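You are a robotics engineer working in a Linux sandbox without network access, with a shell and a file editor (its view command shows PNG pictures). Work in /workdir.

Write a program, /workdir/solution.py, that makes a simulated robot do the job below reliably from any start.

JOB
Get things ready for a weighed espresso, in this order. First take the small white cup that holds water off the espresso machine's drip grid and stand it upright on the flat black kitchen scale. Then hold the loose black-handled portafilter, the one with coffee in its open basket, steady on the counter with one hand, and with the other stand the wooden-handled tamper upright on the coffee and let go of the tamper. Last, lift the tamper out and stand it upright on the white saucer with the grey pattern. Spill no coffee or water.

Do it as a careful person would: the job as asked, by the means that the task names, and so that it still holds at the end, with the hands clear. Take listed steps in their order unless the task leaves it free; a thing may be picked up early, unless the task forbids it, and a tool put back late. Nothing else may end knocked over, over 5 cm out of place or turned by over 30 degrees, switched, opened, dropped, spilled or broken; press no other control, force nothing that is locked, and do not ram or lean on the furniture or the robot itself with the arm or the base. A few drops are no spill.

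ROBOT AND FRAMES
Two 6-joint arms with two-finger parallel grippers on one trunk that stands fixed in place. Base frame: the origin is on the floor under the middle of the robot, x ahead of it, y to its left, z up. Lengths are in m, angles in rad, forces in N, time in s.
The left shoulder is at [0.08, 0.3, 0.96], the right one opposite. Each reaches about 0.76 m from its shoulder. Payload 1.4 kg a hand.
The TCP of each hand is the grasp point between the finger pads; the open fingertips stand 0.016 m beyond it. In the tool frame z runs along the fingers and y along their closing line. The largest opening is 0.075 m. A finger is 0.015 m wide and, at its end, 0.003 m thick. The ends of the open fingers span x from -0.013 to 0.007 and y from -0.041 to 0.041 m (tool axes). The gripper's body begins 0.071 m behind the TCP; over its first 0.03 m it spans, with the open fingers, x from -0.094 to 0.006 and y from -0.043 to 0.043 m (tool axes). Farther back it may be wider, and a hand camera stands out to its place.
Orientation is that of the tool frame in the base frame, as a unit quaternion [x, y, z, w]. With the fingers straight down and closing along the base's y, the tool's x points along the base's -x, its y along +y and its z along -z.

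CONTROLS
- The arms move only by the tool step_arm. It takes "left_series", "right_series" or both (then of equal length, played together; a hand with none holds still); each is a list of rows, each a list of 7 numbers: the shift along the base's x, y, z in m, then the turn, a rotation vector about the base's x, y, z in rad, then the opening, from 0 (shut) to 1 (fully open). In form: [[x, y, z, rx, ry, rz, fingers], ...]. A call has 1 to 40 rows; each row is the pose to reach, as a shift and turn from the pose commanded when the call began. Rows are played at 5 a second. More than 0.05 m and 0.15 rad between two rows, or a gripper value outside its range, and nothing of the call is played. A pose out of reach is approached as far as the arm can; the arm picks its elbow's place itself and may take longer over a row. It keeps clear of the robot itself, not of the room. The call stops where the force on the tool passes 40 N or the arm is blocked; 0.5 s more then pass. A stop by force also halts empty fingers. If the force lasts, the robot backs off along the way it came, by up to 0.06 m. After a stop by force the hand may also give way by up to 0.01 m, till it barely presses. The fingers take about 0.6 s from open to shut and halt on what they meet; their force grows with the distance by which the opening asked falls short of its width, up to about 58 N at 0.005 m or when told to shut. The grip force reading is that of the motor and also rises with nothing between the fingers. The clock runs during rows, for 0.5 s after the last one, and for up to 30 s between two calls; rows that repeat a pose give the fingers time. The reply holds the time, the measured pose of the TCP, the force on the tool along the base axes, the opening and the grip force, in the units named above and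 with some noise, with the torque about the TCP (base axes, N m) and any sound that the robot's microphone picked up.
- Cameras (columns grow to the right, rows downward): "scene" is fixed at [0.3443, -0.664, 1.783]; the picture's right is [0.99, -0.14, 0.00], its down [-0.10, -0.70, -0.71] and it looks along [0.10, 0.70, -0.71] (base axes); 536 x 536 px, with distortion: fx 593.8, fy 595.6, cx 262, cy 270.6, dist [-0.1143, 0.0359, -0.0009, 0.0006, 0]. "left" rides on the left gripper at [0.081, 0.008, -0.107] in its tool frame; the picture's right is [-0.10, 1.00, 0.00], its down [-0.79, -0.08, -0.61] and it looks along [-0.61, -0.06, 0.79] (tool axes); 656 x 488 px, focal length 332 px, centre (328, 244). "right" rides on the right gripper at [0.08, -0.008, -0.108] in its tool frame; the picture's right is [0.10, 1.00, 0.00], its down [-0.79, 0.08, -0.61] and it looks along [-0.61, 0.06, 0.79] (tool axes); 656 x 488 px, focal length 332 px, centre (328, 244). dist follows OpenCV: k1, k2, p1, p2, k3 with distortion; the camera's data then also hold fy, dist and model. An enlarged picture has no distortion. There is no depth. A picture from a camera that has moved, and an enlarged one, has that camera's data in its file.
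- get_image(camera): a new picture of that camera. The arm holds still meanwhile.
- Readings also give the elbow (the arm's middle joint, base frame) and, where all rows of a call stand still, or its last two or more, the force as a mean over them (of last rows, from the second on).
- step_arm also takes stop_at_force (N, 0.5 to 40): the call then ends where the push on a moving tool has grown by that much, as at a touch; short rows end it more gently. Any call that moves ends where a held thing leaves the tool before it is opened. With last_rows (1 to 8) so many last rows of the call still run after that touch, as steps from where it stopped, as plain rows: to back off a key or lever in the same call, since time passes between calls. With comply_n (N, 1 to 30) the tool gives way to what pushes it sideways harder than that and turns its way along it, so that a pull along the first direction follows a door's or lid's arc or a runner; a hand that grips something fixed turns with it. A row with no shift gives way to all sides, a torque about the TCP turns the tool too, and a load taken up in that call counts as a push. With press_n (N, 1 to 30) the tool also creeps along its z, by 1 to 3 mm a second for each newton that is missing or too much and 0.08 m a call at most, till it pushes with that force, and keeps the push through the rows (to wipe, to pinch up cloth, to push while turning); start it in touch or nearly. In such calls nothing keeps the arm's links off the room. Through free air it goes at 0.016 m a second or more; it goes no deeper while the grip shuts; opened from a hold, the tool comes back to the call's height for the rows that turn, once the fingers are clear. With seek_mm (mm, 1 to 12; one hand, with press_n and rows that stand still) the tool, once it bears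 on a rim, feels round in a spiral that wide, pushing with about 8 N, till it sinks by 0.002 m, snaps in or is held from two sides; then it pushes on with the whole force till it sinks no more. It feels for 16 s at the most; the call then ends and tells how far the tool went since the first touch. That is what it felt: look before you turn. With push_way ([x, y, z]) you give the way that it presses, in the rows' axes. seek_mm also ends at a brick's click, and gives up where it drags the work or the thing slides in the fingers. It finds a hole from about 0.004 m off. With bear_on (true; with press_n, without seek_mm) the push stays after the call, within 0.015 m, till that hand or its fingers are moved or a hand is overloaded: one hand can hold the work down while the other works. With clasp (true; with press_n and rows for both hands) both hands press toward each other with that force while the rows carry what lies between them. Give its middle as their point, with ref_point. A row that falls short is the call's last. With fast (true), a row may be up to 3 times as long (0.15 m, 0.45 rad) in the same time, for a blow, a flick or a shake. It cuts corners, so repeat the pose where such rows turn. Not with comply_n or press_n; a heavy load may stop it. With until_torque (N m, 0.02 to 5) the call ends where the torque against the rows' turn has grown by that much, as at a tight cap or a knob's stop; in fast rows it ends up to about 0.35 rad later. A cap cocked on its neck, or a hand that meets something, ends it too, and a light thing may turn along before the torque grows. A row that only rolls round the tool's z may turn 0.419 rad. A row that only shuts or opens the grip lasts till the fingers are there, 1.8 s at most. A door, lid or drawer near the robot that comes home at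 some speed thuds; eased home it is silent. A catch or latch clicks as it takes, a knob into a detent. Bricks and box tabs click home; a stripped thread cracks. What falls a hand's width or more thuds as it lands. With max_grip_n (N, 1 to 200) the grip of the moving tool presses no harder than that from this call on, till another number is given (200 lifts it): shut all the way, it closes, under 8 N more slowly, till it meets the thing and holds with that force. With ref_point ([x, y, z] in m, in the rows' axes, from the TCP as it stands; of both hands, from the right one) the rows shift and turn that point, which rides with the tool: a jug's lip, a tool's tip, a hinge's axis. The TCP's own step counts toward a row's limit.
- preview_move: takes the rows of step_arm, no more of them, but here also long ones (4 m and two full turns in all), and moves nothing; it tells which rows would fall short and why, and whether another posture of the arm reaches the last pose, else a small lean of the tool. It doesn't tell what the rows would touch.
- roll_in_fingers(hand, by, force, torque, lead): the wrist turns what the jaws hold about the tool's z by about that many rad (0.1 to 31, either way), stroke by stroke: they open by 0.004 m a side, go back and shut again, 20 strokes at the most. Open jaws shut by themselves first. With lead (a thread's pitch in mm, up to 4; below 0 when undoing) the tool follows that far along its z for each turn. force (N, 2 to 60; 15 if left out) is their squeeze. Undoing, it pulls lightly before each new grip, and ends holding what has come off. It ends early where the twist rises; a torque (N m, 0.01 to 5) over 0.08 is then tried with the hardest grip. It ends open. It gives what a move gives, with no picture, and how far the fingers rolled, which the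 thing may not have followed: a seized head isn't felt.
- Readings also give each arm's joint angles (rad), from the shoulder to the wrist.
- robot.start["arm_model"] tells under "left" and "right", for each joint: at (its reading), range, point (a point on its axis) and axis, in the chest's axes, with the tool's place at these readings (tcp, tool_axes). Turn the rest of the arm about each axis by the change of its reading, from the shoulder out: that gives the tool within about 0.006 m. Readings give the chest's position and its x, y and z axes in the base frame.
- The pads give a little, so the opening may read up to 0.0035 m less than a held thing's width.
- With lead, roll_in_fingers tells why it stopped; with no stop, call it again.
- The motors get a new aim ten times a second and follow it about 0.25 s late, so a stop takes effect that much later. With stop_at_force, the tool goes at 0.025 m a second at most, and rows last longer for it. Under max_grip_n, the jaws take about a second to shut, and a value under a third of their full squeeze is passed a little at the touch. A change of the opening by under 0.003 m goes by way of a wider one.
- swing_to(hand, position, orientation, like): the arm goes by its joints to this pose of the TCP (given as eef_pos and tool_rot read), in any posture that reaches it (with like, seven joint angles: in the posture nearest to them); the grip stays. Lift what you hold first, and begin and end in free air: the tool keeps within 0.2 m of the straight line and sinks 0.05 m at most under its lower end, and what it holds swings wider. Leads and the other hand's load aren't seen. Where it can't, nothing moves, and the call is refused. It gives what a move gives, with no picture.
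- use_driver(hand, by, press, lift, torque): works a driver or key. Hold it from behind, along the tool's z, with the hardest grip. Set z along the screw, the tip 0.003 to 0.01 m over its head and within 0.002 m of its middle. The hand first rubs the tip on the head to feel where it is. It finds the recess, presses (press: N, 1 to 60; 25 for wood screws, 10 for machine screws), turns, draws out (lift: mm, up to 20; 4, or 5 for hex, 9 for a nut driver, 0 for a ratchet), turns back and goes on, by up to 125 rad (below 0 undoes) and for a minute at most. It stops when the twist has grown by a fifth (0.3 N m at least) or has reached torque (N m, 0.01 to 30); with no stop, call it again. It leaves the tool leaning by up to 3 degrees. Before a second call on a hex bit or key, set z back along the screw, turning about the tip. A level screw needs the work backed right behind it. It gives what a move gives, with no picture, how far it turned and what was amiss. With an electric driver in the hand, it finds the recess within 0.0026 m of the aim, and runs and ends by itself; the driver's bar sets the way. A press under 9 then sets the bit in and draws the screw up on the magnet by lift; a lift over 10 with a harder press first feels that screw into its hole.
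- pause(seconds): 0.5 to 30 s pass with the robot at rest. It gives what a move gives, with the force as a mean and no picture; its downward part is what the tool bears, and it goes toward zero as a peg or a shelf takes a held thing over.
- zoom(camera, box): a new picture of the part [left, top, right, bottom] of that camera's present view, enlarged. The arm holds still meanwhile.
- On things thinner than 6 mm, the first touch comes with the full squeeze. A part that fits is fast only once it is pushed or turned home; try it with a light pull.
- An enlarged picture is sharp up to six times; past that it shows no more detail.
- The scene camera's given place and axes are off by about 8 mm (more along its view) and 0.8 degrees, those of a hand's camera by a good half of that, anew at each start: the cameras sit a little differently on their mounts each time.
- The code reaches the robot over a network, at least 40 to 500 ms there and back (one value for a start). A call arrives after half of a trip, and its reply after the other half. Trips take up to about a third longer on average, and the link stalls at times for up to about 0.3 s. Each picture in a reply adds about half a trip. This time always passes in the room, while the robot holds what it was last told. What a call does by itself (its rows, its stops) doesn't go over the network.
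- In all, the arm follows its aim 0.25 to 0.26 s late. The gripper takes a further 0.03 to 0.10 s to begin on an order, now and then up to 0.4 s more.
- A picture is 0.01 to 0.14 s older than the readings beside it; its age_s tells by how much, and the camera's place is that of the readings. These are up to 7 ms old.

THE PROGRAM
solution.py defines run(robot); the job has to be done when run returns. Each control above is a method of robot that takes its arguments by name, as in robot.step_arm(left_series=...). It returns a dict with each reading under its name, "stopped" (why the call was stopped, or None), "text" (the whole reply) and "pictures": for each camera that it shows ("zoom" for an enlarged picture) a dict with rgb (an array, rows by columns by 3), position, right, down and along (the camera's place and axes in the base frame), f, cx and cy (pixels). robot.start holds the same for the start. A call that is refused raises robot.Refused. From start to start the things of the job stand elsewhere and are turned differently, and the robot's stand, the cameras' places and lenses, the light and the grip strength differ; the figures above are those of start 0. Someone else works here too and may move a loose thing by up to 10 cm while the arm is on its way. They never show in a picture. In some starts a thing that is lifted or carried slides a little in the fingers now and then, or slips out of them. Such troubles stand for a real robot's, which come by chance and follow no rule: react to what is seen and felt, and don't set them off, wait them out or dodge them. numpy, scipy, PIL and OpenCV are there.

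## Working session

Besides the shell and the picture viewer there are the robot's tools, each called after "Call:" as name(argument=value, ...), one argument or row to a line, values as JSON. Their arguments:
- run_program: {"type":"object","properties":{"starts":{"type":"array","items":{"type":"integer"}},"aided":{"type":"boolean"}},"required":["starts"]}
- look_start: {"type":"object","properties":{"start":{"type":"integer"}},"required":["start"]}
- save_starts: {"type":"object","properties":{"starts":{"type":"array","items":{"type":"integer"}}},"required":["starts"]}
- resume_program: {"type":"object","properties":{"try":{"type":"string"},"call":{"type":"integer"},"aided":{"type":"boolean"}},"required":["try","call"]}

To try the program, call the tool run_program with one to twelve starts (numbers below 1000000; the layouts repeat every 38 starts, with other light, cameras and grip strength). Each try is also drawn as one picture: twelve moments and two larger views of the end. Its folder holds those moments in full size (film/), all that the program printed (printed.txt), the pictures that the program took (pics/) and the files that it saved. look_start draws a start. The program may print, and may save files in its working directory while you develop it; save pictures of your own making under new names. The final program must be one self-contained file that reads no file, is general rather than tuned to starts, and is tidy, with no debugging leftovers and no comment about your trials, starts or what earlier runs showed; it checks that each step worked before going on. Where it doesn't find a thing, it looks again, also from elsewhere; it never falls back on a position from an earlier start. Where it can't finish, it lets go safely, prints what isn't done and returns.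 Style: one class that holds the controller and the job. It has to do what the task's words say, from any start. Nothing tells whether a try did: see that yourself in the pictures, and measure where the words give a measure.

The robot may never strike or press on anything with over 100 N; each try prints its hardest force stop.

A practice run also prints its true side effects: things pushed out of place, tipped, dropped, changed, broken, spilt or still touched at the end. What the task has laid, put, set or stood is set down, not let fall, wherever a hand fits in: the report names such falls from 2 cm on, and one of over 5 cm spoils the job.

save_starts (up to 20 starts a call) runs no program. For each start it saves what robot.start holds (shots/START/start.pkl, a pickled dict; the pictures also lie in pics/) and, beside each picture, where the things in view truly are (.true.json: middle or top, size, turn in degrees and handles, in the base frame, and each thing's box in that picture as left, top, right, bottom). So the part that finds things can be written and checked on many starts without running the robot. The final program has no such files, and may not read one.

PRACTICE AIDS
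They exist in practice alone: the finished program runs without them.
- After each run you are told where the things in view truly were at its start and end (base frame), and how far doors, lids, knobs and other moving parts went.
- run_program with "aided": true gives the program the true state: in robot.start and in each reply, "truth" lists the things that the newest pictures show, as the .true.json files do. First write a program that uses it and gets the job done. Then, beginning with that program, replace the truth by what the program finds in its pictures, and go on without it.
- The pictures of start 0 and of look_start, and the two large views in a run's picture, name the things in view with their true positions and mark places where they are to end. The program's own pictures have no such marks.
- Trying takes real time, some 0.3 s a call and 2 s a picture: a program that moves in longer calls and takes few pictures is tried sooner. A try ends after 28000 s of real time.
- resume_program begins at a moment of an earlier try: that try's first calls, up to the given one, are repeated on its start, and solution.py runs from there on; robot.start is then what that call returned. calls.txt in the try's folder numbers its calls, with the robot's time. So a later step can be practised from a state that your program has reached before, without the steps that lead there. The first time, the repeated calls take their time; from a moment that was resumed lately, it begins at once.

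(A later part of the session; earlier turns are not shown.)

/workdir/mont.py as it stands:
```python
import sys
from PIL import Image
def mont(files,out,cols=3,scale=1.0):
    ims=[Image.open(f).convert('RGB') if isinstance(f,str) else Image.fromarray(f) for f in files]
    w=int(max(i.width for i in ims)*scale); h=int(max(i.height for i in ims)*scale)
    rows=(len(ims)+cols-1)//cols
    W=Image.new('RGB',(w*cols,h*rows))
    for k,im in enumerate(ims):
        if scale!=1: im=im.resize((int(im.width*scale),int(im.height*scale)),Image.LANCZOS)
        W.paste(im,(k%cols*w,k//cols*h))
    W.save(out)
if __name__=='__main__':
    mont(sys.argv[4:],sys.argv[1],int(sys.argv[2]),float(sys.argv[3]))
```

Call:
run_program(
  starts=[304,305,306,307,308,309,310,311,312,313,314,315],
  aided=false,
)

```text
start 304: the program ran to its end; ended at 593 s after 247 calls; force stops 0; side effects: left portafilter tipped; spilled 10 ml or g; left portafilter was pushed out of place; something was spilt; picture: runs/036_start304/film.png
truly, at the start (base frame, m): espresso cup middle [0.772, 0.237, 1.032], turned -98.0 degrees; kitchen scale pan top [0.478, 0.28, 0.923], turned -90.0 degrees; portafilter middle [0.581, 0.0, 0.938], turned 92.0 degrees; tamper middle [0.452, 0.105, 0.948], turned 127.0 degrees; left portafilter top [0.51, -0.002, 0.955], turned 92.0 degrees; saucer middle [0.446, -0.167, 0.913], turned 158.0 degrees; kitchen scale tare button middle [0.374, 0.225, 0.924], slid to -0.0 (shut 0.0, open 0.002); kitchen scale middle [0.46, 0.28, 0.914], turned -90.0 degrees; steel milk jug middle [0.598, -0.43, 0.96], turned -95.0 degrees; dry rag middle [0.668, 0.131, 0.917], its own corners [[0.611, 0.19, 0.908], [0.607, 0.18, 0.914], [0.591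, 0.169, 0.915], [0.612, 0.189, 0.924]], 29% lying open
truly, at the end (base frame, m): espresso cup middle [0.491, 0.274, 0.95], turned -34.0 degrees; kitchen scale pan top [0.478, 0.28, 0.923], turned -90.0 degrees; portafilter middle [0.573, -0.038, 0.934], turned 112.0 degrees; tamper middle [0.443, -0.166, 0.953], turned 115.0 degrees; left portafilter top [0.502, -0.029, 0.943], turned 112.0 degrees; saucer middle [0.446, -0.167, 0.913], turned 158.0 degrees; kitchen scale tare button middle [0.374, 0.225, 0.924], slid to -0.0 (shut 0.0, open 0.002); kitchen scale middle [0.46, 0.28, 0.914], turned -90.0 degrees; steel milk jug middle [0.598, -0.43, 0.96], turned -95.0 degrees; dosing cup middle [0.6, -0.58, 0.935], turned -90.0 degrees
truly, parts that move: kitchen scale tare button slides from 0 (shut) to 2 (open) mm: -0 at the start, -0 to -0 on the way, -0 at the end; hot water spout turns from -24 (shut) to 24 (open) degrees: 0 at the start, 0 to 0 on the way, 0 at the end; left brew lever turns from -28 (shut) to 28 (open) degrees: -28 at the start, -28 to -28 on the way, -28 at the end; right brew lever turns from -28 (shut) to 28 (open) degrees: -28 at the start, -28 to -28 on the way, -28 at the end; main switch turns from -35 (shut) to 35 (open) degrees: 35 at the start, 35 to 35 on the way, 35 at the end; boiler down key slides from 0 (shut) to 1 (open) mm: -0 at the start, -0 to -0 on the way, -0 at the end; boiler up key slides from 0 (shut) to 1 (open) mm: -0 at the start, -0 to -0 on the way, -0 at the end; boiler set key slides from 0 (shut) to 1 (open) mm: -0 at the start, -0 to -0 on the way, -0 at the end
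Trouble with standing the tamper on the coffee: the tamper is not where it was.
Trouble with putting the portafilter back: the right arm was stopped in row 11 (right hand): the held thing left the tool; the commanded pose is now the measured one.

start 305: the program ran to its end; ended at 303 s after 132 calls; force stops 0; side effects: none; picture: runs/036_start305/film.png
truly, at the start (base frame, m): espresso cup middle [0.772, -0.063, 1.032], turned -98.0 degrees; kitchen scale pan top [0.478, -0.02, 0.923], turned -90.0 degrees; portafilter middle [0.41, -0.3, 0.938], turned -90.0 degrees; tamper middle [0.492, -0.176, 0.948], turned -92.0 degrees; left portafilter top [0.481, -0.3, 0.955], turned -90.0 degrees; saucer middle [0.432, -0.456, 0.913], turned -101.0 degrees; tea towel middle [0.425, 0.561, 0.908], its own corners [[0.339, 0.449, 0.906], [0.346, 0.448, 0.908], [0.344, 0.457, 0.909], [0.342, 0.458, 0.911]], 26% lying open; top barista drawers barista drawer middle [0.55, 0.38, 0.779], slid to 0.0 (shut 0.0, open 0.475); kitchen scale middle [0.46, -0.02, 0.914], turned -90.0 degrees; kitchen scale tare button middle [0.374, -0.075, 0.924], slid to -0.0 (shut 0.0, open 0.002)
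truly, at the end (base frame, m): espresso cup middle [0.483, -0.03, 0.95], turned -92.0 degrees; portafilter middle [0.41, -0.301, 0.938], turned -90.0 degrees; tamper middle [0.433, -0.454, 0.953], turned -102.0 degrees; left portafilter top [0.481, -0.3, 0.955], turned -90.0 degrees; saucer middle [0.432, -0.456, 0.913], turned -101.0 degrees; tea towel middle [0.425, 0.561, 0.908], its own corners [[0.339, 0.449, 0.906], [0.346, 0.448, 0.908], [0.344, 0.457, 0.909], [0.342, 0.458, 0.911]], 26% lying open; kitchen scale tare button middle [0.374, -0.075, 0.924], slid to -0.0 (shut 0.0, open 0.002)
truly, parts that move: top barista drawers barista drawer slides from 0 (shut) to 475 (open) mm: 0 at the start, 0 to 0 on the way, 0 at the end; kitchen scale tare button slides from 0 (shut) to 2 (open) mm: -0 at the start, -0 to -0 on the way, -0 at the end; hot water spout turns from -24 (shut) to 24 (open) degrees: 0 at the start, 0 to 0 on the way, 0 at the end; right brew lever turns from -28 (shut) to 28 (open) degrees: -28 at the start, -28 to -28 on the way, -28 at the end; left brew lever turns from -28 (shut) to 28 (open) degrees: -28 at the start, -28 to -28 on the way, -28 at the end; left temperature up key slides from 0 (shut) to 1 (open) mm: -0 at the start, -0 to -0 on the way, -0 at the end; left group heater switch turns from 20 (shut) to -20 (open) degrees: -20 at the start, -20 to -20 on the way, -20 at the end; left temperature down key slides from 0 (shut) to 1 (open) mm: -0 at the start, -0 to -0 on the way, -0 at the end

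start 306: the program ran to its end; ended at 307 s after 121 calls; force stops 0; side effects: none; picture: runs/036_start306/film.png
truly, at the start (base frame, m): espresso cup middle [0.772, 0.337, 1.032], turned -98.0 degrees; kitchen scale pan top [0.478, 0.38, 0.923], turned -90.0 degrees; portafilter middle [0.514, 0.067, 0.938], turned 3.0 degrees; tamper middle [0.398, 0.234, 0.948], turned -61.0 degrees; left portafilter top [0.511, 0.138, 0.955], turned 3.0 degrees; saucer middle [0.448, -0.158, 0.913], turned 23.0 degrees; kitchen scale tare button middle [0.374, 0.325, 0.924], slid to -0.0 (shut 0.0, open 0.002); kitchen scale middle [0.46, 0.38, 0.914], turned -90.0 degrees; dry rag middle [0.668, 0.231, 0.917], its own corners [[0.611, 0.29, 0.908], [0.607, 0.28, 0.914], [0.591, 0.269, 0.915], [0.612, 0.289, 0.924]], 29% lying open; steel milk jug middle [0.598, -0.33, 0.96], turned -95.0 degrees; grinder brush middle [0.585, -0.64, 0.914], turned -87.0 degrees; portafilter middle [0.714, 0.182, 1.123], turned -100.0 degrees
truly, at the end (base frame, m): espresso cup middle [0.492, 0.376, 0.95], turned -23.0 degrees; kitchen scale pan top [0.478, 0.38, 0.923], turned -90.0 degrees; portafilter middle [0.514, 0.067, 0.938], turned 2.0 degrees; tamper middle [0.446, -0.158, 0.953], turned -114.0 degrees; left portafilter top [0.511, 0.138, 0.955], turned 2.0 degrees; saucer middle [0.448, -0.158, 0.913], turned 23.0 degrees; kitchen scale tare button middle [0.374, 0.325, 0.924], slid to -0.0 (shut 0.0, open 0.002); kitchen scale middle [0.46, 0.38, 0.914], turned -90.0 degrees; steel milk jug middle [0.598, -0.33, 0.96], turned -95.0 degrees; dosing cup middle [0.6, -0.48, 0.935], turned -90.0 degrees; grinder brush middle [0.585, -0.64, 0.914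], turned -87.0 degrees
truly, parts that move: kitchen scale tare button slides from 0 (shut) to 2 (open) mm: -0 at the start, -0 to -0 on the way, -0 at the end; hot water spout turns from -24 (shut) to 24 (open) degrees: 0 at the start, 0 to 0 on the way, 0 at the end; left brew lever turns from -28 (shut) to 28 (open) degrees: -28 at the start, -28 to -28 on the way, -28 at the end; right brew lever turns from -28 (shut) to 28 (open) degrees: -28 at the start, -28 to -28 on the way, -28 at the end; left temperature up key slides from 0 (shut) to 1 (open) mm: -0 at the start, -0 to -0 on the way, -0 at the end; left group heater switch turns from 20 (shut) to -20 (open) degrees: -20 at the start, -20 to -20 on the way, -20 at the end; left temperature down key slides from 0 (shut) to 1 (open) mm: -0 at the start, -0 to -0 on the way, -0 at the end; pressure needle turns from -135 (shut) to 135 (open) degrees: -17 at the start, -17 to -17 on the way, -17 at the end

start 307: the program ran to its end; ended at 291 s after 135 calls; force stops 0; side effects: none; picture: runs/036_start307/film.png
truly, at the start (base frame, m): espresso cup middle [0.772, 0.337, 1.032], turned -98.0 degrees; kitchen scale pan top [0.478, 0.38, 0.923], turned -90.0 degrees; portafilter middle [0.41, 0.1, 0.938], turned -90.0 degrees; tamper middle [0.487, 0.246, 0.948], turned -94.0 degrees; left portafilter top [0.481, 0.1, 0.955], turned -90.0 degrees; saucer middle [0.469, -0.143, 0.913], turned 84.0 degrees; kitchen scale tare button middle [0.374, 0.325, 0.924], slid to -0.0 (shut 0.0, open 0.002); kitchen scale middle [0.46, 0.38, 0.914], turned -90.0 degrees; dosing cup middle [0.6, -0.48, 0.935], turned -90.0 degrees; paper cup middle [0.37, -0.82, 0.961], turned -90.0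 degrees; dry rag middle [0.668, 0.231, 0.917], its own corners [[0.611, 0.29, 0.908], [0.607, 0.28, 0.914], [0.591, 0.269, 0.915], [0.612, 0.289, 0.924]], 29% lying open; steel milk jug middle [0.598, -0.33, 0.96], turned -95.0 degrees; grinder brush middle [0.585, -0.64, 0.914], turned -87.0 degrees; portafilter middle [0.714, 0.182, 1.123], turned -100.0 degrees
truly, at the end (base frame, m): espresso cup middle [0.489, 0.372, 0.95], turned -33.0 degrees; portafilter middle [0.41, 0.099, 0.938], turned -89.0 degrees; tamper middle [0.467, -0.144, 0.953], turned -134.0 degrees; left portafilter top [0.481, 0.1, 0.955], turned -89.0 degrees; saucer middle [0.469, -0.143, 0.913], turned 84.0 degrees; kitchen scale tare button middle [0.374, 0.325, 0.924], slid to -0.0 (shut 0.0, open 0.002); kitchen scale middle [0.46, 0.38, 0.914], turned -90.0 degrees; dosing cup middle [0.6, -0.48, 0.935], turned -90.0 degrees; steel milk jug middle [0.598, -0.33, 0.96], turned -95.0 degrees; grinder brush middle [0.585, -0.64, 0.914], turned -87.0 degrees; paper cup middle [0.37, -0.82, 0.961], turned -90.0 degrees
truly, parts that move: kitchen scale tare button slides from 0 (shut) to 2 (open) mm: -0 at the start, -0 to -0 on the way, -0 at the end; hot water spout turns from -24 (shut) to 24 (open) degrees: 0 at the start, 0 to 0 on the way, 0 at the end; left group heater switch turns from 20 (shut) to -20 (open) degrees: -20 at the start, -20 to -20 on the way, -20 at the end; right brew lever turns from -28 (shut) to 28 (open) degrees: -28 at the start, -28 to -28 on the way, -28 at the end; left brew lever turns from -28 (shut) to 28 (open) degrees: -28 at the start, -28 to -28 on the way, -28 at the end; boiler set key slides from 0 (shut) to 1 (open) mm: -0 at the start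, -0 to -0 on the way, -0 at the end; boiler up key slides from 0 (shut) to 1 (open) mm: -0 at the start, -0 to -0 on the way, -0 at the end; boiler down key slides from 0 (shut) to 1 (open) mm: -0 at the start, -0 to -0 on the way, -0 at the end

start 308: the program ran to its end; ended at 370 s after 166 calls; force stops 0; side effects: none; picture: runs/036_start308/film.png
truly, at the start (base frame, m): espresso cup middle [0.772, 0.137, 1.032], turned -98.0 degrees; kitchen scale pan top [0.478, 0.18, 0.923], turned -90.0 degrees; portafilter middle [0.41, -0.1, 0.938], turned -90.0 degrees; tamper middle [0.437, 0.005, 0.948], turned 10.0 degrees; left portafilter top [0.481, -0.1, 0.955], turned -90.0 degrees; saucer middle [0.369, -0.224, 0.913], turned -4.0 degrees; kitchen scale tare button middle [0.374, 0.125, 0.924], slid to -0.0 (shut 0.0, open 0.002); kitchen scale middle [0.46, 0.18, 0.914], turned -90.0 degrees; steel milk jug middle [0.598, -0.53, 0.96], turned -95.0 degrees
truly, at the end (base frame, m): espresso cup middle [0.479, 0.167, 0.95], turned -81.0 degrees; kitchen scale pan top [0.478, 0.18, 0.923], turned -90.0 degrees; portafilter middle [0.41, -0.1, 0.938], turned -90.0 degrees; tamper middle [0.366, -0.224, 0.953], turned -16.0 degrees; left portafilter top [0.481, -0.1, 0.955], turned -90.0 degrees; saucer middle [0.369, -0.224, 0.913], turned -4.0 degrees; kitchen scale middle [0.46, 0.18, 0.914], turned -90.0 degrees; kitchen scale tare button middle [0.374, 0.125, 0.924], slid to -0.0 (shut 0.0, open 0.002); steel milk jug middle [0.598, -0.53, 0.96], turned -95.0 degrees; tea towel middle [0.425, 0.761, 0.908], its own corners [[0.339, 0.649, 0.906], [0.346, 0.648, 0.908], [0.344, 0.657, 0.909], [0.342, 0.658, 0.911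]], 26% lying open
truly, parts that move: kitchen scale tare button slides from 0 (shut) to 2 (open) mm: -0 at the start, -0 to -0 on the way, -0 at the end; hot water spout turns from -24 (shut) to 24 (open) degrees: 0 at the start, 0 to 0 on the way, 0 at the end; right brew lever turns from -28 (shut) to 28 (open) degrees: -28 at the start, -28 to -28 on the way, -28 at the end; left brew lever turns from -28 (shut) to 28 (open) degrees: -28 at the start, -28 to -28 on the way, -28 at the end; steam wand turns from 0 (shut) to 30 (open) degrees: -0 at the start, -0 to -0 on the way, -0 at the end; left temperature up key slides from 0 (shut) to 1 (open) mm: -0 at the start, -0 to -0 on the way, -0 at the end; left group heater switch turns from 20 (shut) to -20 (open) degrees: -20 at the start, -20 to -20 on the way, -20 at the end; left temperature down key slides from 0 (shut) to 1 (open) mm: -0 at the start, -0 to -0 on the way, -0 at the end

start 309: the program ran to its end; ended at 374 s after 161 calls; force stops 0; side effects: none; picture: runs/036_start309/film.png
truly, at the start (base frame, m): espresso cup middle [0.772, 0.137, 1.032], turned -98.0 degrees; kitchen scale pan top [0.478, 0.18, 0.923], turned -90.0 degrees; portafilter middle [0.447, -0.102, 0.938], turned -92.0 degrees; tamper middle [0.346, 0.039, 0.948], turned 71.0 degrees; left portafilter top [0.518, -0.105, 0.955], turned -92.0 degrees; saucer middle [0.528, -0.325, 0.913], turned 20.0 degrees; kitchen scale tare button middle [0.374, 0.125, 0.924], slid to -0.0 (shut 0.0, open 0.002); kitchen scale middle [0.46, 0.18, 0.914], turned -90.0 degrees; steel milk jug middle [0.598, -0.53, 0.96], turned -95.0 degrees
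truly, at the end (base frame, m): espresso cup middle [0.475, 0.168, 0.95], turned -115.0 degrees; portafilter middle [0.448, -0.103, 0.938], turned -92.0 degrees; tamper middle [0.526, -0.324, 0.953], turned 14.0 degrees; left portafilter top [0.518, -0.106, 0.955], turned -92.0 degrees; saucer middle [0.527, -0.325, 0.913], turned 20.0 degrees; kitchen scale middle [0.46, 0.18, 0.914], turned -90.0 degrees; kitchen scale tare button middle [0.374, 0.125, 0.924], slid to -0.0 (shut 0.0, open 0.002); steel milk jug middle [0.598, -0.53, 0.96], turned -95.0 degrees; tea towel middle [0.425, 0.761, 0.908], its own corners [[0.339, 0.649, 0.906], [0.346, 0.648, 0.908], [0.344, 0.657, 0.909], [0.342, 0.658, 0.911]], 26% lying open
truly, parts that move: kitchen scale tare button slides from 0 (shut) to 2 (open) mm: -0 at the start, -0 to -0 on the way, -0 at the end; hot water spout turns from -24 (shut) to 24 (open) degrees: 0 at the start, 0 to 0 on the way, 0 at the end; left brew lever turns from -28 (shut) to 28 (open) degrees: -28 at the start, -28 to -28 on the way, -28 at the end; right brew lever turns from -28 (shut) to 28 (open) degrees: -28 at the start, -28 to -28 on the way, -28 at the end; main switch turns from -35 (shut) to 35 (open) degrees: 35 at the start, 35 to 35 on the way, 35 at the end; left temperature up key slides from 0 (shut) to 1 (open) mm: -0 at the start, -0 to -0 on the way, -0 at the end; left group heater switch turns from 20 (shut) to -20 (open) degrees: -20 at the start, -20 to -20 on the way, -20 at the end; left temperature down key slides from 0 (shut) to 1 (open) mm: -0 at the start, -0 to -0 on the way, -0 at the end
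Trouble with standing the tamper on the coffee: the tamper is not where it was.

start 310: the program ran to its end; ended at 440 s after 185 calls; force stops 0; side effects: none; picture: runs/036_start310/film.png
truly, at the start (base frame, m): espresso cup middle [0.772, 0.137, 1.032], turned -98.0 degrees; kitchen scale pan top [0.478, 0.18, 0.923], turned -90.0 degrees; portafilter middle [0.489, -0.114, 0.938], turned 92.0 degrees; tamper middle [0.539, -0.013, 0.948], turned -14.0 degrees; left portafilter top [0.418, -0.116, 0.955], turned 92.0 degrees; saucer middle [0.508, -0.272, 0.913], turned -76.0 degrees; kitchen scale tare button middle [0.374, 0.125, 0.924], slid to -0.0 (shut 0.0, open 0.002); kitchen scale middle [0.46, 0.18, 0.914], turned -90.0 degrees; steel milk jug middle [0.598, -0.53, 0.96], turned -95.0 degrees; dosing cup middle [0.6, -0.68, 0.935], turned -90.0 degrees; top barista drawers barista drawer middle [0.55, 0.58, 0.779], slid to 0.0 (shut 0.0, open 0.475)
truly, at the end (base frame, m): espresso cup middle [0.488, 0.172, 0.95], turned -48.0 degrees; kitchen scale pan top [0.478, 0.18, 0.923], turned -90.0 degrees; portafilter middle [0.495, -0.119, 0.938], turned 90.0 degrees; tamper middle [0.512, -0.275, 0.953], turned -46.0 degrees; left portafilter top [0.425, -0.118, 0.955], turned 90.0 degrees; saucer middle [0.508, -0.272, 0.913], turned -76.0 degrees; kitchen scale middle [0.46, 0.18, 0.914], turned -90.0 degrees; kitchen scale tare button middle [0.374, 0.125, 0.924], slid to -0.0 (shut 0.0, open 0.002); steel milk jug middle [0.598, -0.53, 0.96], turned -95.0 degrees
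truly, parts that move: kitchen scale tare button slides from 0 (shut) to 2 (open) mm: -0 at the start, -0 to -0 on the way, -0 at the end; top barista drawers barista drawer slides from 0 (shut) to 475 (open) mm: 0 at the start, 0 to 0 on the way, 0 at the end; hot water spout turns from -24 (shut) to 24 (open) degrees: 0 at the start, 0 to 0 on the way, 0 at the end; left brew lever turns from -28 (shut) to 28 (open) degrees: -28 at the start, -28 to -28 on the way, -28 at the end; right brew lever turns from -28 (shut) to 28 (open) degrees: -28 at the start, -28 to -28 on the way, -28 at the end; left temperature up key slides from 0 (shut) to 1 (open) mm: -0 at the start, -0 to -0 on the way, -0 at the end; left group heater switch turns from 20 (shut) to -20 (open) degrees: -20 at the start, -20 to -20 on the way, -20 at the end; left temperature down key slides from 0 (shut) to 1 (open) mm: -0 at the start, -0 to -0 on the way, -0 at the end

start 311: the program ran to its end; ended at 327 s after 137 calls; force stops 0; side effects: none; picture: runs/036_start311/film.png
truly, at the start (base frame, m): espresso cup middle [0.772, 0.337, 1.032], turned -98.0 degrees; kitchen scale pan top [0.478, 0.38, 0.923], turned -90.0 degrees; portafilter middle [0.41, 0.1, 0.938], turned -90.0 degrees; tamper middle [0.359, 0.194, 0.948], turned 9.0 degrees; left portafilter top [0.481, 0.1, 0.955], turned -90.0 degrees; saucer middle [0.502, -0.039, 0.913], turned -107.0 degrees; kitchen scale tare button middle [0.374, 0.325, 0.924], slid to -0.0 (shut 0.0, open 0.002); kitchen scale middle [0.46, 0.38, 0.914], turned -90.0 degrees; dry rag middle [0.668, 0.231, 0.917], its own corners [[0.611, 0.29, 0.908], [0.607, 0.28, 0.914], [0.591, 0.269, 0.915], [0.612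, 0.289, 0.924]], 29% lying open; steel milk jug middle [0.598, -0.33, 0.96], turned -95.0 degrees; portafilter middle [0.714, 0.182, 1.123], turned -100.0 degrees
truly, at the end (base frame, m): espresso cup middle [0.49, 0.37, 0.95], turned -53.0 degrees; kitchen scale pan top [0.478, 0.38, 0.923], turned -90.0 degrees; portafilter middle [0.411, 0.1, 0.938], turned -90.0 degrees; tamper middle [0.501, -0.042, 0.953], turned 123.0 degrees; left portafilter top [0.481, 0.1, 0.955], turned -90.0 degrees; saucer middle [0.502, -0.039, 0.913], turned -107.0 degrees; kitchen scale tare button middle [0.374, 0.325, 0.924], slid to -0.0 (shut 0.0, open 0.002); kitchen scale middle [0.46, 0.38, 0.914], turned -90.0 degrees; steel milk jug middle [0.598, -0.33, 0.96], turned -95.0 degrees; dosing cup middle [0.6, -0.48, 0.935], turned -90.0 degrees; grinder brush middle [0.585, -0.64, 0.914], turned -87.0 degrees; paper cup middle [0.37, -0.82, 0.961], turned -90.0 degrees
truly, parts that move: kitchen scale tare button slides from 0 (shut) to 2 (open) mm: -0 at the start, -0 to -0 on the way, -0 at the end; hot water spout turns from -24 (shut) to 24 (open) degrees: 0 at the start, 0 to 0 on the way, 0 at the end; right brew lever turns from -28 (shut) to 28 (open) degrees: -28 at the start, -28 to -28 on the way, -28 at the end; left brew lever turns from -28 (shut) to 28 (open) degrees: -28 at the start, -28 to -28 on the way, -28 at the end; steam wand turns from 0 (shut) to 30 (open) degrees: -0 at the start, -0 to -0 on the way, -0 at the end; boiler set key slides from 0 (shut) to 1 (open) mm: -0 at the start, -0 to -0 on the way, -0 at the end; boiler up key slides from 0 (shut) to 1 (open) mm: -0 at the start, -0 to -0 on the way, -0 at the end; boiler down key slides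 from 0 (shut) to 1 (open) mm: -0 at the start, -0 to -0 on the way, -0 at the end

start 312: the program ran to its end; ended at 487 s after 192 calls; force stops 0; side effects: none; picture: runs/036_start312/film.png
truly, at the start (base frame, m): espresso cup middle [0.772, 0.137, 1.032], turned -98.0 degrees; kitchen scale pan top [0.478, 0.18, 0.923], turned -90.0 degrees; portafilter middle [0.466, -0.155, 0.938], turned 110.0 degrees; tamper middle [0.469, -0.016, 0.948], turned 151.0 degrees; left portafilter top [0.399, -0.179, 0.955], turned 110.0 degrees; saucer middle [0.395, -0.347, 0.913], turned 10.0 degrees; kitchen scale tare button middle [0.374, 0.125, 0.924], slid to -0.0 (shut 0.0, open 0.002); kitchen scale middle [0.46, 0.18, 0.914], turned -90.0 degrees; steel milk jug middle [0.598, -0.53, 0.96], turned -95.0 degrees; dosing cup middle [0.6, -0.68, 0.935], turned -90.0 degrees; top barista drawers barista drawer middle [0.55, 0.58, 0.779], slid to 0.0 (shut 0.0, open 0.475)
truly, at the end (base frame, m): espresso cup middle [0.487, 0.169, 0.95], turned -65.0 degrees; kitchen scale pan top [0.478, 0.18, 0.923], turned -90.0 degrees; portafilter middle [0.47, -0.155, 0.938], turned 113.0 degrees; tamper middle [0.396, -0.348, 0.953], turned 61.0 degrees; left portafilter top [0.405, -0.183, 0.955], turned 113.0 degrees; saucer middle [0.395, -0.347, 0.913], turned 10.0 degrees; kitchen scale middle [0.46, 0.18, 0.914], turned -90.0 degrees; kitchen scale tare button middle [0.374, 0.125, 0.924], slid to -0.0 (shut 0.0, open 0.002); steel milk jug middle [0.598, -0.53, 0.96], turned -95.0 degrees; tea towel middle [0.425, 0.761, 0.908], its own corners [[0.339, 0.649, 0.906], [0.346, 0.648, 0.908], [0.344, 0.657, 0.909], [0.342, 0.658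, 0.911]], 26% lying open
truly, parts that move: kitchen scale tare button slides from 0 (shut) to 2 (open) mm: -0 at the start, -0 to -0 on the way, -0 at the end; top barista drawers barista drawer slides from 0 (shut) to 475 (open) mm: 0 at the start, 0 to 0 on the way, 0 at the end; hot water spout turns from -24 (shut) to 24 (open) degrees: 0 at the start, 0 to 0 on the way, 0 at the end; left brew lever turns from -28 (shut) to 28 (open) degrees: -28 at the start, -28 to -28 on the way, -28 at the end; right brew lever turns from -28 (shut) to 28 (open) degrees: -28 at the start, -28 to -28 on the way, -28 at the end; boiler down key slides from 0 (shut) to 1 (open) mm: -0 at the start, -0 to -0 on the way, -0 at the end; left temperature up key slides from 0 (shut) to 1 (open) mm: -0 at the start, -0 to -0 on the way, -0 at the end; left group heater switch turns from 20 (shut) to -20 (open) degrees: -20 at the start, -20 to -20 on the way, -20 at the end
Trouble with standing the tamper on the saucer: the tamper is not where it was.

start 313: the program ran to its end; ended at 628 s after 241 calls; force stops 0; side effects: tamper tipped; tamper was dropped, not set down; tamper was let fall 11 cm into its place; picture: runs/036_start313/film.png
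truly, at the start (base frame, m): espresso cup middle [0.772, 0.337, 1.032], turned -98.0 degrees; kitchen scale pan top [0.478, 0.38, 0.923], turned -90.0 degrees; portafilter middle [0.41, 0.1, 0.938], turned -90.0 degrees; tamper middle [0.379, 0.192, 0.948], turned 174.0 degrees; left portafilter top [0.481, 0.1, 0.955], turned -90.0 degrees; saucer middle [0.532, -0.091, 0.913], turned 140.0 degrees; kitchen scale tare button middle [0.374, 0.325, 0.924], slid to -0.0 (shut 0.0, open 0.002); kitchen scale middle [0.46, 0.38, 0.914], turned -90.0 degrees; dosing cup middle [0.6, -0.48, 0.935], turned -90.0 degrees; dry rag middle [0.668, 0.231, 0.917], its own corners [[0.611, 0.29, 0.908], [0.607, 0.28, 0.914], [0.591, 0.269, 0.915], [0.612, 0.289, 0.924]], 29% lying open; steel milk jug middle [0.598, -0.33, 0.96], turned -95.0 degrees; grinder brush middle [0.585, -0.64, 0.914], turned -87.0 degrees; portafilter middle [0.714, 0.182, 1.123], turned -100.0 degrees
truly, at the end (base frame, m): espresso cup middle [0.503, 0.376, 0.95], turned -4.0 degrees; kitchen scale pan top [0.478, 0.38, 0.923], turned -90.0 degrees; portafilter middle [0.41, 0.1, 0.938], turned -90.0 degrees; tamper middle [0.635, 0.008, 0.93], turned 4.0 degrees; left portafilter top [0.481, 0.1, 0.955], turned -90.0 degrees; saucer middle [0.532, -0.091, 0.913], turned 140.0 degrees; kitchen scale tare button middle [0.374, 0.325, 0.924], slid to -0.0 (shut 0.0, open 0.002); kitchen scale middle [0.46, 0.38, 0.914], turned -90.0 degrees; steel milk jug middle [0.598, -0.33, 0.96], turned -95.0 degrees; dosing cup middle [0.6, -0.48, 0.935], turned -90.0 degrees; grinder brush middle [0.585, -0.64, 0.914], turned -87.0 degrees
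truly, parts that move: kitchen scale tare button slides from 0 (shut) to 2 (open) mm: -0 at the start, -0 to -0 on the way, -0 at the end; hot water spout turns from -24 (shut) to 24 (open) degrees: 0 at the start, 0 to 0 on the way, 0 at the end; right brew lever turns from -28 (shut) to 28 (open) degrees: -28 at the start, -28 to -28 on the way, -28 at the end; left brew lever turns from -28 (shut) to 28 (open) degrees: -28 at the start, -28 to -28 on the way, -28 at the end; steam wand turns from 0 (shut) to 30 (open) degrees: -0 at the start, -0 to -0 on the way, -0 at the end; left temperature up key slides from 0 (shut) to 1 (open) mm: -0 at the start, -0 to -0 on the way, -0 at the end; left group heater switch turns from 20 (shut) to -20 (open) degrees: -20 at the start, -20 to -20 on the way, -20 at the end; pressure needle turns from -135 (shut) to 135 (open) degrees: -17 at the start, -17 to -17 on the way, -17 at the end
Trouble with standing the tamper on the saucer: the left arm was stopped in row 10 (left hand): the held thing left the tool; the commanded pose is now the measured one.
Trouble with standing the tamper on the saucer: the left hand has no room to take the toppled tamper.
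Trouble with standing the tamper on the saucer: the left hand has no room to take the toppled tamper.
Trouble with standing the tamper on the saucer: the left hand has no room to take the toppled tamper.
Trouble with standing the tamper on the saucer: the left hand has no room to take the toppled tamper.
Trouble with standing the tamper on the saucer: the left hand has no room to take the toppled tamper.
Trouble with standing the tamper on the saucer: the left hand has no room to take the toppled tamper.
Not done: standing the tamper on the saucer.

start 314: the program ran to its end; ended at 335 s after 127 calls; force stops 0; side effects: none; picture: runs/036_start314/film.png
truly, at the start (base frame, m): espresso cup middle [0.772, 0.237, 1.032], turned -98.0 degrees; kitchen scale pan top [0.478, 0.28, 0.923], turned -90.0 degrees; portafilter middle [0.444, -0.001, 0.938], turned -98.0 degrees; tamper middle [0.406, 0.141, 0.948], turned -79.0 degrees; left portafilter top [0.514, -0.011, 0.955], turned -98.0 degrees; saucer middle [0.531, -0.151, 0.913], turned -163.0 degrees; kitchen scale tare button middle [0.374, 0.225, 0.924], slid to -0.0 (shut 0.0, open 0.002); kitchen scale middle [0.46, 0.28, 0.914], turned -90.0 degrees; steel milk jug middle [0.598, -0.43, 0.96], turned -95.0 degrees; dry rag middle [0.668, 0.131, 0.917], its own corners [[0.611, 0.19, 0.908], [0.607, 0.18, 0.914], [0.591, 0.169, 0.915], [0.612, 0.189, 0.924]], 29% lying open
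truly, at the end (base frame, m): espresso cup middle [0.493, 0.273, 0.95], turned -42.0 degrees; kitchen scale pan top [0.478, 0.28, 0.923], turned -90.0 degrees; portafilter middle [0.444, -0.002, 0.938], turned -98.0 degrees; tamper middle [0.532, -0.153, 0.953], turned -7.0 degrees; left portafilter top [0.514, -0.011, 0.955], turned -98.0 degrees; saucer middle [0.531, -0.151, 0.913], turned -162.0 degrees; kitchen scale tare button middle [0.374, 0.225, 0.924], slid to -0.0 (shut 0.0, open 0.002); kitchen scale middle [0.46, 0.28, 0.914], turned -90.0 degrees; steel milk jug middle [0.598, -0.43, 0.96], turned -95.0 degrees; dosing cup middle [0.6, -0.58, 0.935], turned -90.0 degrees
truly, parts that move: kitchen scale tare button slides from 0 (shut) to 2 (open) mm: -0 at the start, -0 to -0 on the way, -0 at the end; hot water spout turns from -24 (shut) to 24 (open) degrees: 0 at the start, 0 to 0 on the way, 0 at the end; left brew lever turns from -28 (shut) to 28 (open) degrees: -28 at the start, -28 to -28 on the way, -28 at the end; right brew lever turns from -28 (shut) to 28 (open) degrees: -28 at the start, -28 to -28 on the way, -28 at the end; left temperature up key slides from 0 (shut) to 1 (open) mm: -0 at the start, -0 to -0 on the way, -0 at the end; left group heater switch turns from 20 (shut) to -20 (open) degrees: -20 at the start, -20 to -20 on the way, -20 at the end; left temperature down key slides from 0 (shut) to 1 (open) mm: -0 at the start, -0 to -0 on the way, -0 at the end; right group heater switch turns from 20 (shut) to -20 (open) degrees: -20 at the start, -20 to -20 on the way, -20 at the end

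start 315: the program ran to its end; ended at 394 s after 171 calls; force stops 0; side effects: none; picture: runs/036_start315/film.png
truly, at the start (base frame, m): espresso cup middle [0.772, 0.137, 1.032], turned -98.0 degrees; kitchen scale pan top [0.478, 0.18, 0.923], turned -90.0 degrees; portafilter middle [0.41, -0.1, 0.938], turned -90.0 degrees; tamper middle [0.425, 0.025, 0.948], turned -132.0 degrees; left portafilter top [0.481, -0.1, 0.955], turned -90.0 degrees; saucer middle [0.557, -0.284, 0.913], turned 31.0 degrees; kitchen scale tare button middle [0.374, 0.125, 0.924], slid to -0.0 (shut 0.0, open 0.002); kitchen scale middle [0.46, 0.18, 0.914], turned -90.0 degrees; steel milk jug middle [0.598, -0.53, 0.96], turned -95.0 degrees; dosing cup middle [0.6, -0.68, 0.935], turned -90.0 degrees
truly, at the end (base frame, m): espresso cup middle [0.489, 0.167, 0.95], turned -66.0 degrees; kitchen scale pan top [0.478, 0.18, 0.923], turned -90.0 degrees; portafilter middle [0.41, -0.1, 0.938], turned -90.0 degrees; tamper middle [0.554, -0.285, 0.953], turned 164.0 degrees; left portafilter top [0.481, -0.099, 0.955], turned -90.0 degrees; saucer middle [0.557, -0.284, 0.913], turned 31.0 degrees; kitchen scale middle [0.46, 0.18, 0.914], turned -90.0 degrees; kitchen scale tare button middle [0.374, 0.125, 0.924], slid to -0.0 (shut 0.0, open 0.002); steel milk jug middle [0.598, -0.53, 0.96], turned -95.0 degrees; tea towel middle [0.425, 0.761, 0.908], its own corners [[0.339, 0.649, 0.906], [0.346, 0.648, 0.908], [0.344, 0.657, 0.909], [0.342, 0.658, 0.911]], 26% lying open
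truly, parts that move: kitchen scale tare button slides from 0 (shut) to 2 (open) mm: -0 at the start, -0 to -0 on the way, -0 at the end; hot water spout turns from -24 (shut) to 24 (open) degrees: 0 at the start, 0 to 0 on the way, 0 at the end; left brew lever turns from -28 (shut) to 28 (open) degrees: -28 at the start, -28 to -28 on the way, -28 at the end; right brew lever turns from -28 (shut) to 28 (open) degrees: -28 at the start, -28 to -28 on the way, -28 at the end; main switch turns from -35 (shut) to 35 (open) degrees: 35 at the start, 35 to 35 on the way, 35 at the end; boiler down key slides from 0 (shut) to 1 (open) mm: -0 at the start, -0 to -0 on the way, -0 at the end; boiler up key slides from 0 (shut) to 1 (open) mm: -0 at the start, -0 to -0 on the way, -0 at the end; boiler set key slides from 0 (shut) to 1 (open) mm: -0 at the start, -0 to -0 on the way, -0 at the end
```

View /workdir/runs/036_start304/film.png

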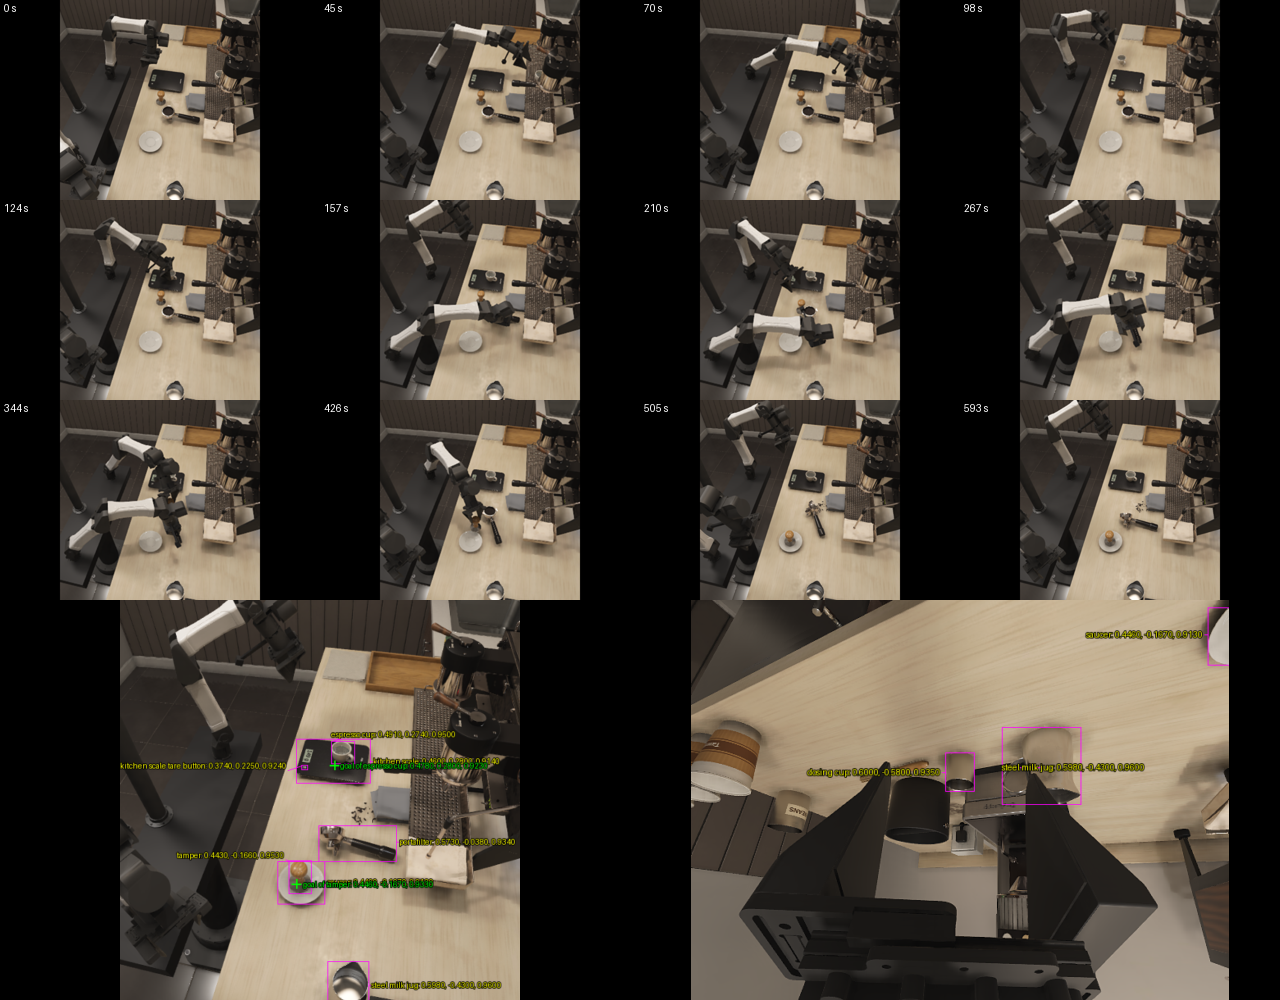

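View /workdir/runs/036_start313/film.png

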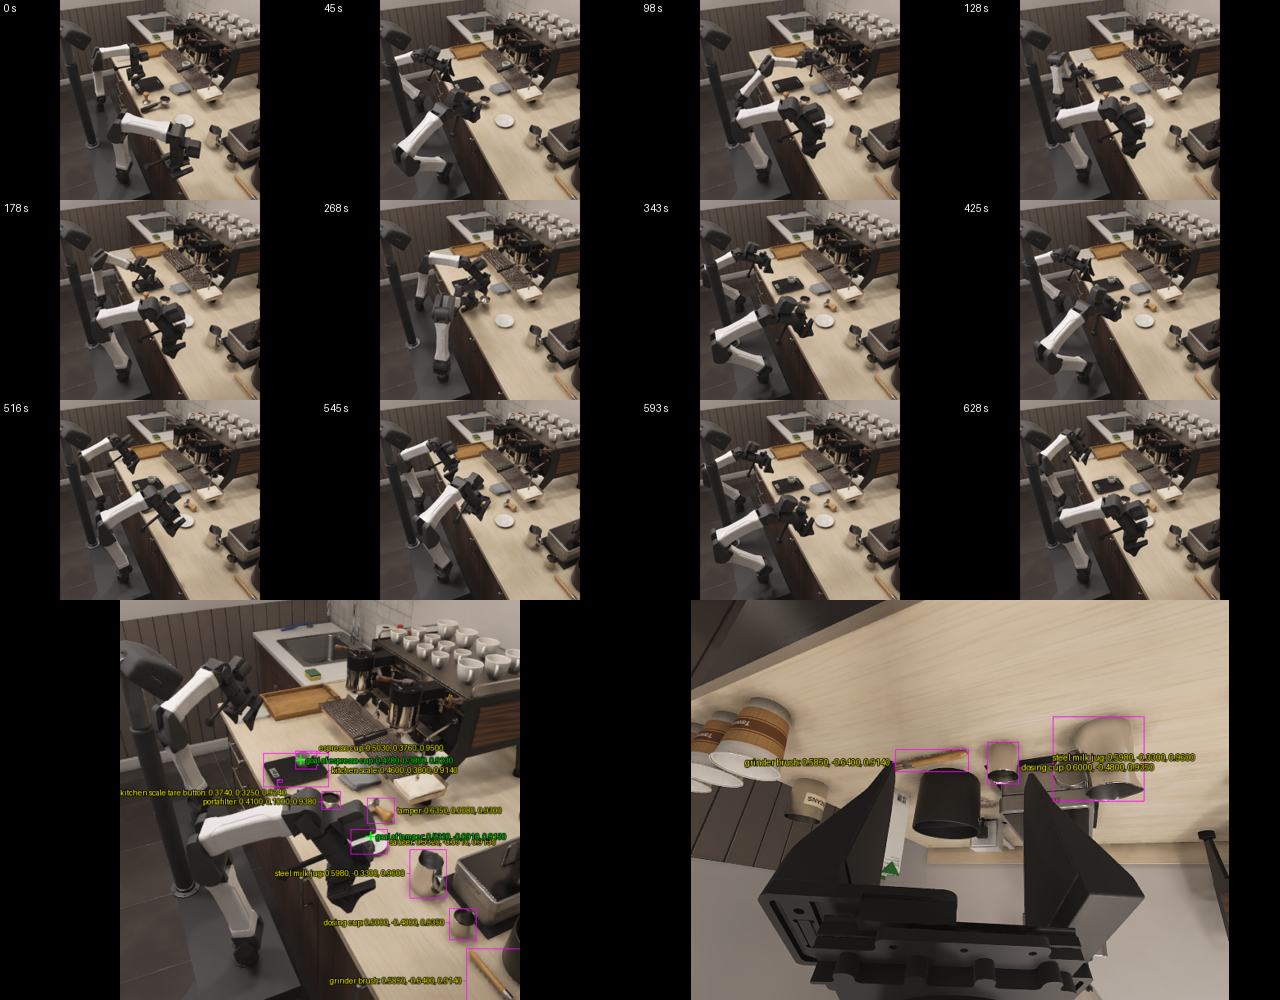

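```bash
cd /workdir/runs; ls 036_start304 036_start313; tail -60 036_start304/calls.txt | cut -c1-220
```

```text
036_start304:
calls.txt
film
film.png
pics
printed.txt
solution.py

036_start313:
calls.txt
film
film.png
pics
printed.txt
solution.py
188 447.7 s step_arm
189 450.3 s step_arm
190 450.3 s get_image
191 457.3 s step_arm
192 461.5 s step_arm
193 467.4 s step_arm
194 467.4 s get_image
195 471.6 s step_arm
196 471.7 s get_image
197 475.1 s step_arm
198 475.2 s get_image
199 479.1 s step_arm
200 479.2 s get_image
201 482.8 s step_arm
202 485.1 s step_arm
203 486.5 s step_arm
204 486.6 s get_image
205 490.6 s step_arm
206 491.9 s step_arm
207 494.5 s step_arm
208 494.6 s get_image
209 496.3 s get_image
210 500.0 s step_arm
211 504.8 s step_arm
212 504.9 s get_image
213 505.0 s get_image
214 505.1 s get_image
215 516.7 s step_arm
216 522.2 s step_arm
217 522.2 s get_image
218 526.9 s step_arm
219 526.9 s get_image
220 530.4 s step_arm
221 530.5 s get_image
222 534.2 s step_arm
223 534.2 s get_image
224 536.6 s step_arm
225 537.5 s step_arm
226 537.6 s get_image
227 540.1 s step_arm
228 541.1 s step_arm
229 541.1 s get_image
230 544.0 s step_arm
231 545.0 s step_arm
232 545.1 s get_image
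233 548.9 s step_arm
234 551.3 s step_arm
235 552.7 s step_arm
236 552.8 s get_image
237 562.9 s step_arm
238 563.0 s get_image
239 567.5 s step_arm
240 567.6 s get_image
241 573.7 s step_arm
242 575.1 s step_arm
243 577.7 s step_arm
244 577.8 s get_image
245 579.9 s get_image
246 588.1 s step_arm
247 592.7 s step_arm
```

```bash
cd /workdir/runs; ls 036_start304/pics | tail -40; cat -n 036_start313/calls.txt | sed -n 100,150p | cut -c1-100; ls 036_start313/pics | sed -n 90,140p | tr '\n' ' '
```

```text
235_right.json
235_right.png
237_right.json
237_right.png
241_right.json
241_right.png
245_right.json
245_right.png
246_scene.json
246_scene.png
249_scene.json
249_scene.png
250_left.json
250_left.png
251_right.json
251_right.png
254_right.json
254_right.png
256_right.json
256_right.png
258_right.json
258_right.png
261_right.json
261_right.png
264_right.json
264_right.png
267_right.json
267_right.png
270_right.json
270_right.png
274_right.json
274_right.png
277_right.json
277_right.png
279_right.json
279_right.png
283_right.json
283_right.png
284_scene.json
284_scene.png
   100	100 253.1 s step_arm
   101	101 253.4 s get_image
   102	102 256.0 s step_arm
   103	103 256.4 s get_image
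   104	104 258.9 s step_arm
   105	105 259.2 s get_image
   106	106 267.6 s step_arm
   107	107 270.2 s step_arm
   108	108 270.5 s get_image
   109	109 273.9 s step_arm
   110	110 276.8 s step_arm
   111	111 277.1 s get_image
   112	112 283.4 s step_arm
   113	113 283.7 s get_image
   114	114 287.0 s step_arm
   115	115 287.3 s get_image
   116	116 290.3 s step_arm
   117	117 290.7 s get_image
   118	118 293.9 s step_arm
   119	119 294.2 s get_image
   120	120 297.0 s step_arm
   121	121 300.7 s step_arm
   122	122 301.0 s get_image
   123	123 303.4 s step_arm
   124	124 306.3 s step_arm
   125	125 313.6 s step_arm
   126	126 316.9 s step_arm
   127	127 318.7 s step_arm
   128	128 321.6 s step_arm
   129	129 322.0 s get_image
   130	130 322.5 s get_image
   131	131 327.3 s step_arm
   132	132 330.1 s step_arm
   133	133 330.4 s get_image
   134	134 331.0 s get_image
   135	135 331.4 s get_image
   136	136 340.8 s step_arm
   137	137 343.1 s step_arm
   138	138 343.4 s get_image
   139	139 343.8 s get_image
   140	140 344.3 s get_image
   141	141 352.8 s step_arm
   142	142 355.3 s step_arm
   143	143 355.6 s get_image
   144	144 356.2 s get_image
   145	145 356.7 s get_image
   146	146 364.3 s step_arm
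   147	147 366.8 s step_arm
   148	148 367.1 s get_image
   149	149 367.6 s get_image
   150	150 368.1 s get_image
109_left.png 111_left.json 111_left.png 114_left.json 114_left.png 117_left.json 117_left.png 120_left.json 120_left.png 121_left.json 121_left.png 123_left.json 123_left.png 125_left.json 125_left.png 127_left.json 127_left.png 131_left.json 131_left.png 134_left.json 134_left.png 137_left.json 137_left.png 139_left.json 139_left.png 141_left.json 141_left.png 143_left.json 143_left.png 147_left.json 147_left.png 155_left.json 155_left.png 156_scene.json 156_scene.png 159_scene.json 159_scene.png 160_left.json 160_left.png 161_right.json 161_right.png 164_scene.json 164_scene.png 165_left.json 165_left.png 166_right.json 166_right.png 169_scene.json 169_scene.png 170_left.json 170_left.png 
```

```bash
cd /workdir/runs; ls 036_start304/pics/*.png | sed -n '100,125p' | tr '\n' ' '; echo; cat 036_start304/pics/241_right.json; echo; python /workdir/mont.py /tmp/a.png 4 .6 036_start304/pics/{231,233,235,237,241,245}_right.png 036_start304/pics/{246,249}_scene.png;  python /workdir/mont.py /tmp/b.png 4 .6 036_start313/pics/{137,139,141,143,147,155}_left.png 036_start313/pics/{156,159}_scene.png; ls 036_start304/film 036_start313/film
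```

```text
036_start304/pics/279_right.png 036_start304/pics/283_right.png 036_start304/pics/284_scene.png 
{"position": [0.4574, 0.0463, 1.0215], "right": [0.7102, 0.3021, 0.6358], "down": [-0.3084, -0.6784, 0.6669], "along": [0.6328, -0.6697, -0.3886], "f": 332.1, "cx": 328.0, "cy": 244.0, "age_s": 0.026}
036_start304/film:
00_0s.png
01_45s.png
02_70s.png
03_98s.png
04_124s.png
05_157s.png
06_210s.png
07_267s.png
08_344s.png
09_426s.png
10_505s.png
11_593s.png

036_start313/film:
00_0s.png
01_45s.png
02_98s.png
03_128s.png
04_178s.png
05_268s.png
06_343s.png
07_425s.png
08_516s.png
09_545s.png
10_593s.png
11_628s.pngTraceback (most recent call last):
  File "/workdir/mont.py", line 13, in <module>
    mont(sys.argv[4:],sys.argv[1],int(sys.argv[2]),float(sys.argv[3]))
    ~~~~^^^^^^^^^^^^^^^^^^^^^^^^^^^^^^^^^^^^^^^^^^^^^^^^^^^^^^^^^^^^^^
  File "/workdir/mont.py", line 4, in mont
    ims=[Image.open(f).convert('RGB') if isinstance(f,str) else Image.fromarray(f) for f in files]
         ~~~~~~~~~~^^^
    fp = builtins.open(filename, "rb")
FileNotFoundError: [Errno 2] No such file or directory: '036_start304/pics/231_right.png'
```

```bash
cd /workdir/runs; ls 036_start304/pics/*.png | tail -24 | xargs -n1 basename | tr '\n' ' '; python /workdir/mont.py /tmp/a.png 4 .6 $(ls 036_start304/pics/*.png | tail -23 | head -8)
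```

```text
220_left.png 226_left.png 230_right.png 232_right.png 235_right.png 237_right.png 241_right.png 245_right.png 246_scene.png 249_scene.png 250_left.png 251_right.png 254_right.png 256_right.png 258_right.png 261_right.png 264_right.png 267_right.png 270_right.png 274_right.png 277_right.png 279_right.png 283_right.png 284_scene.png 
```

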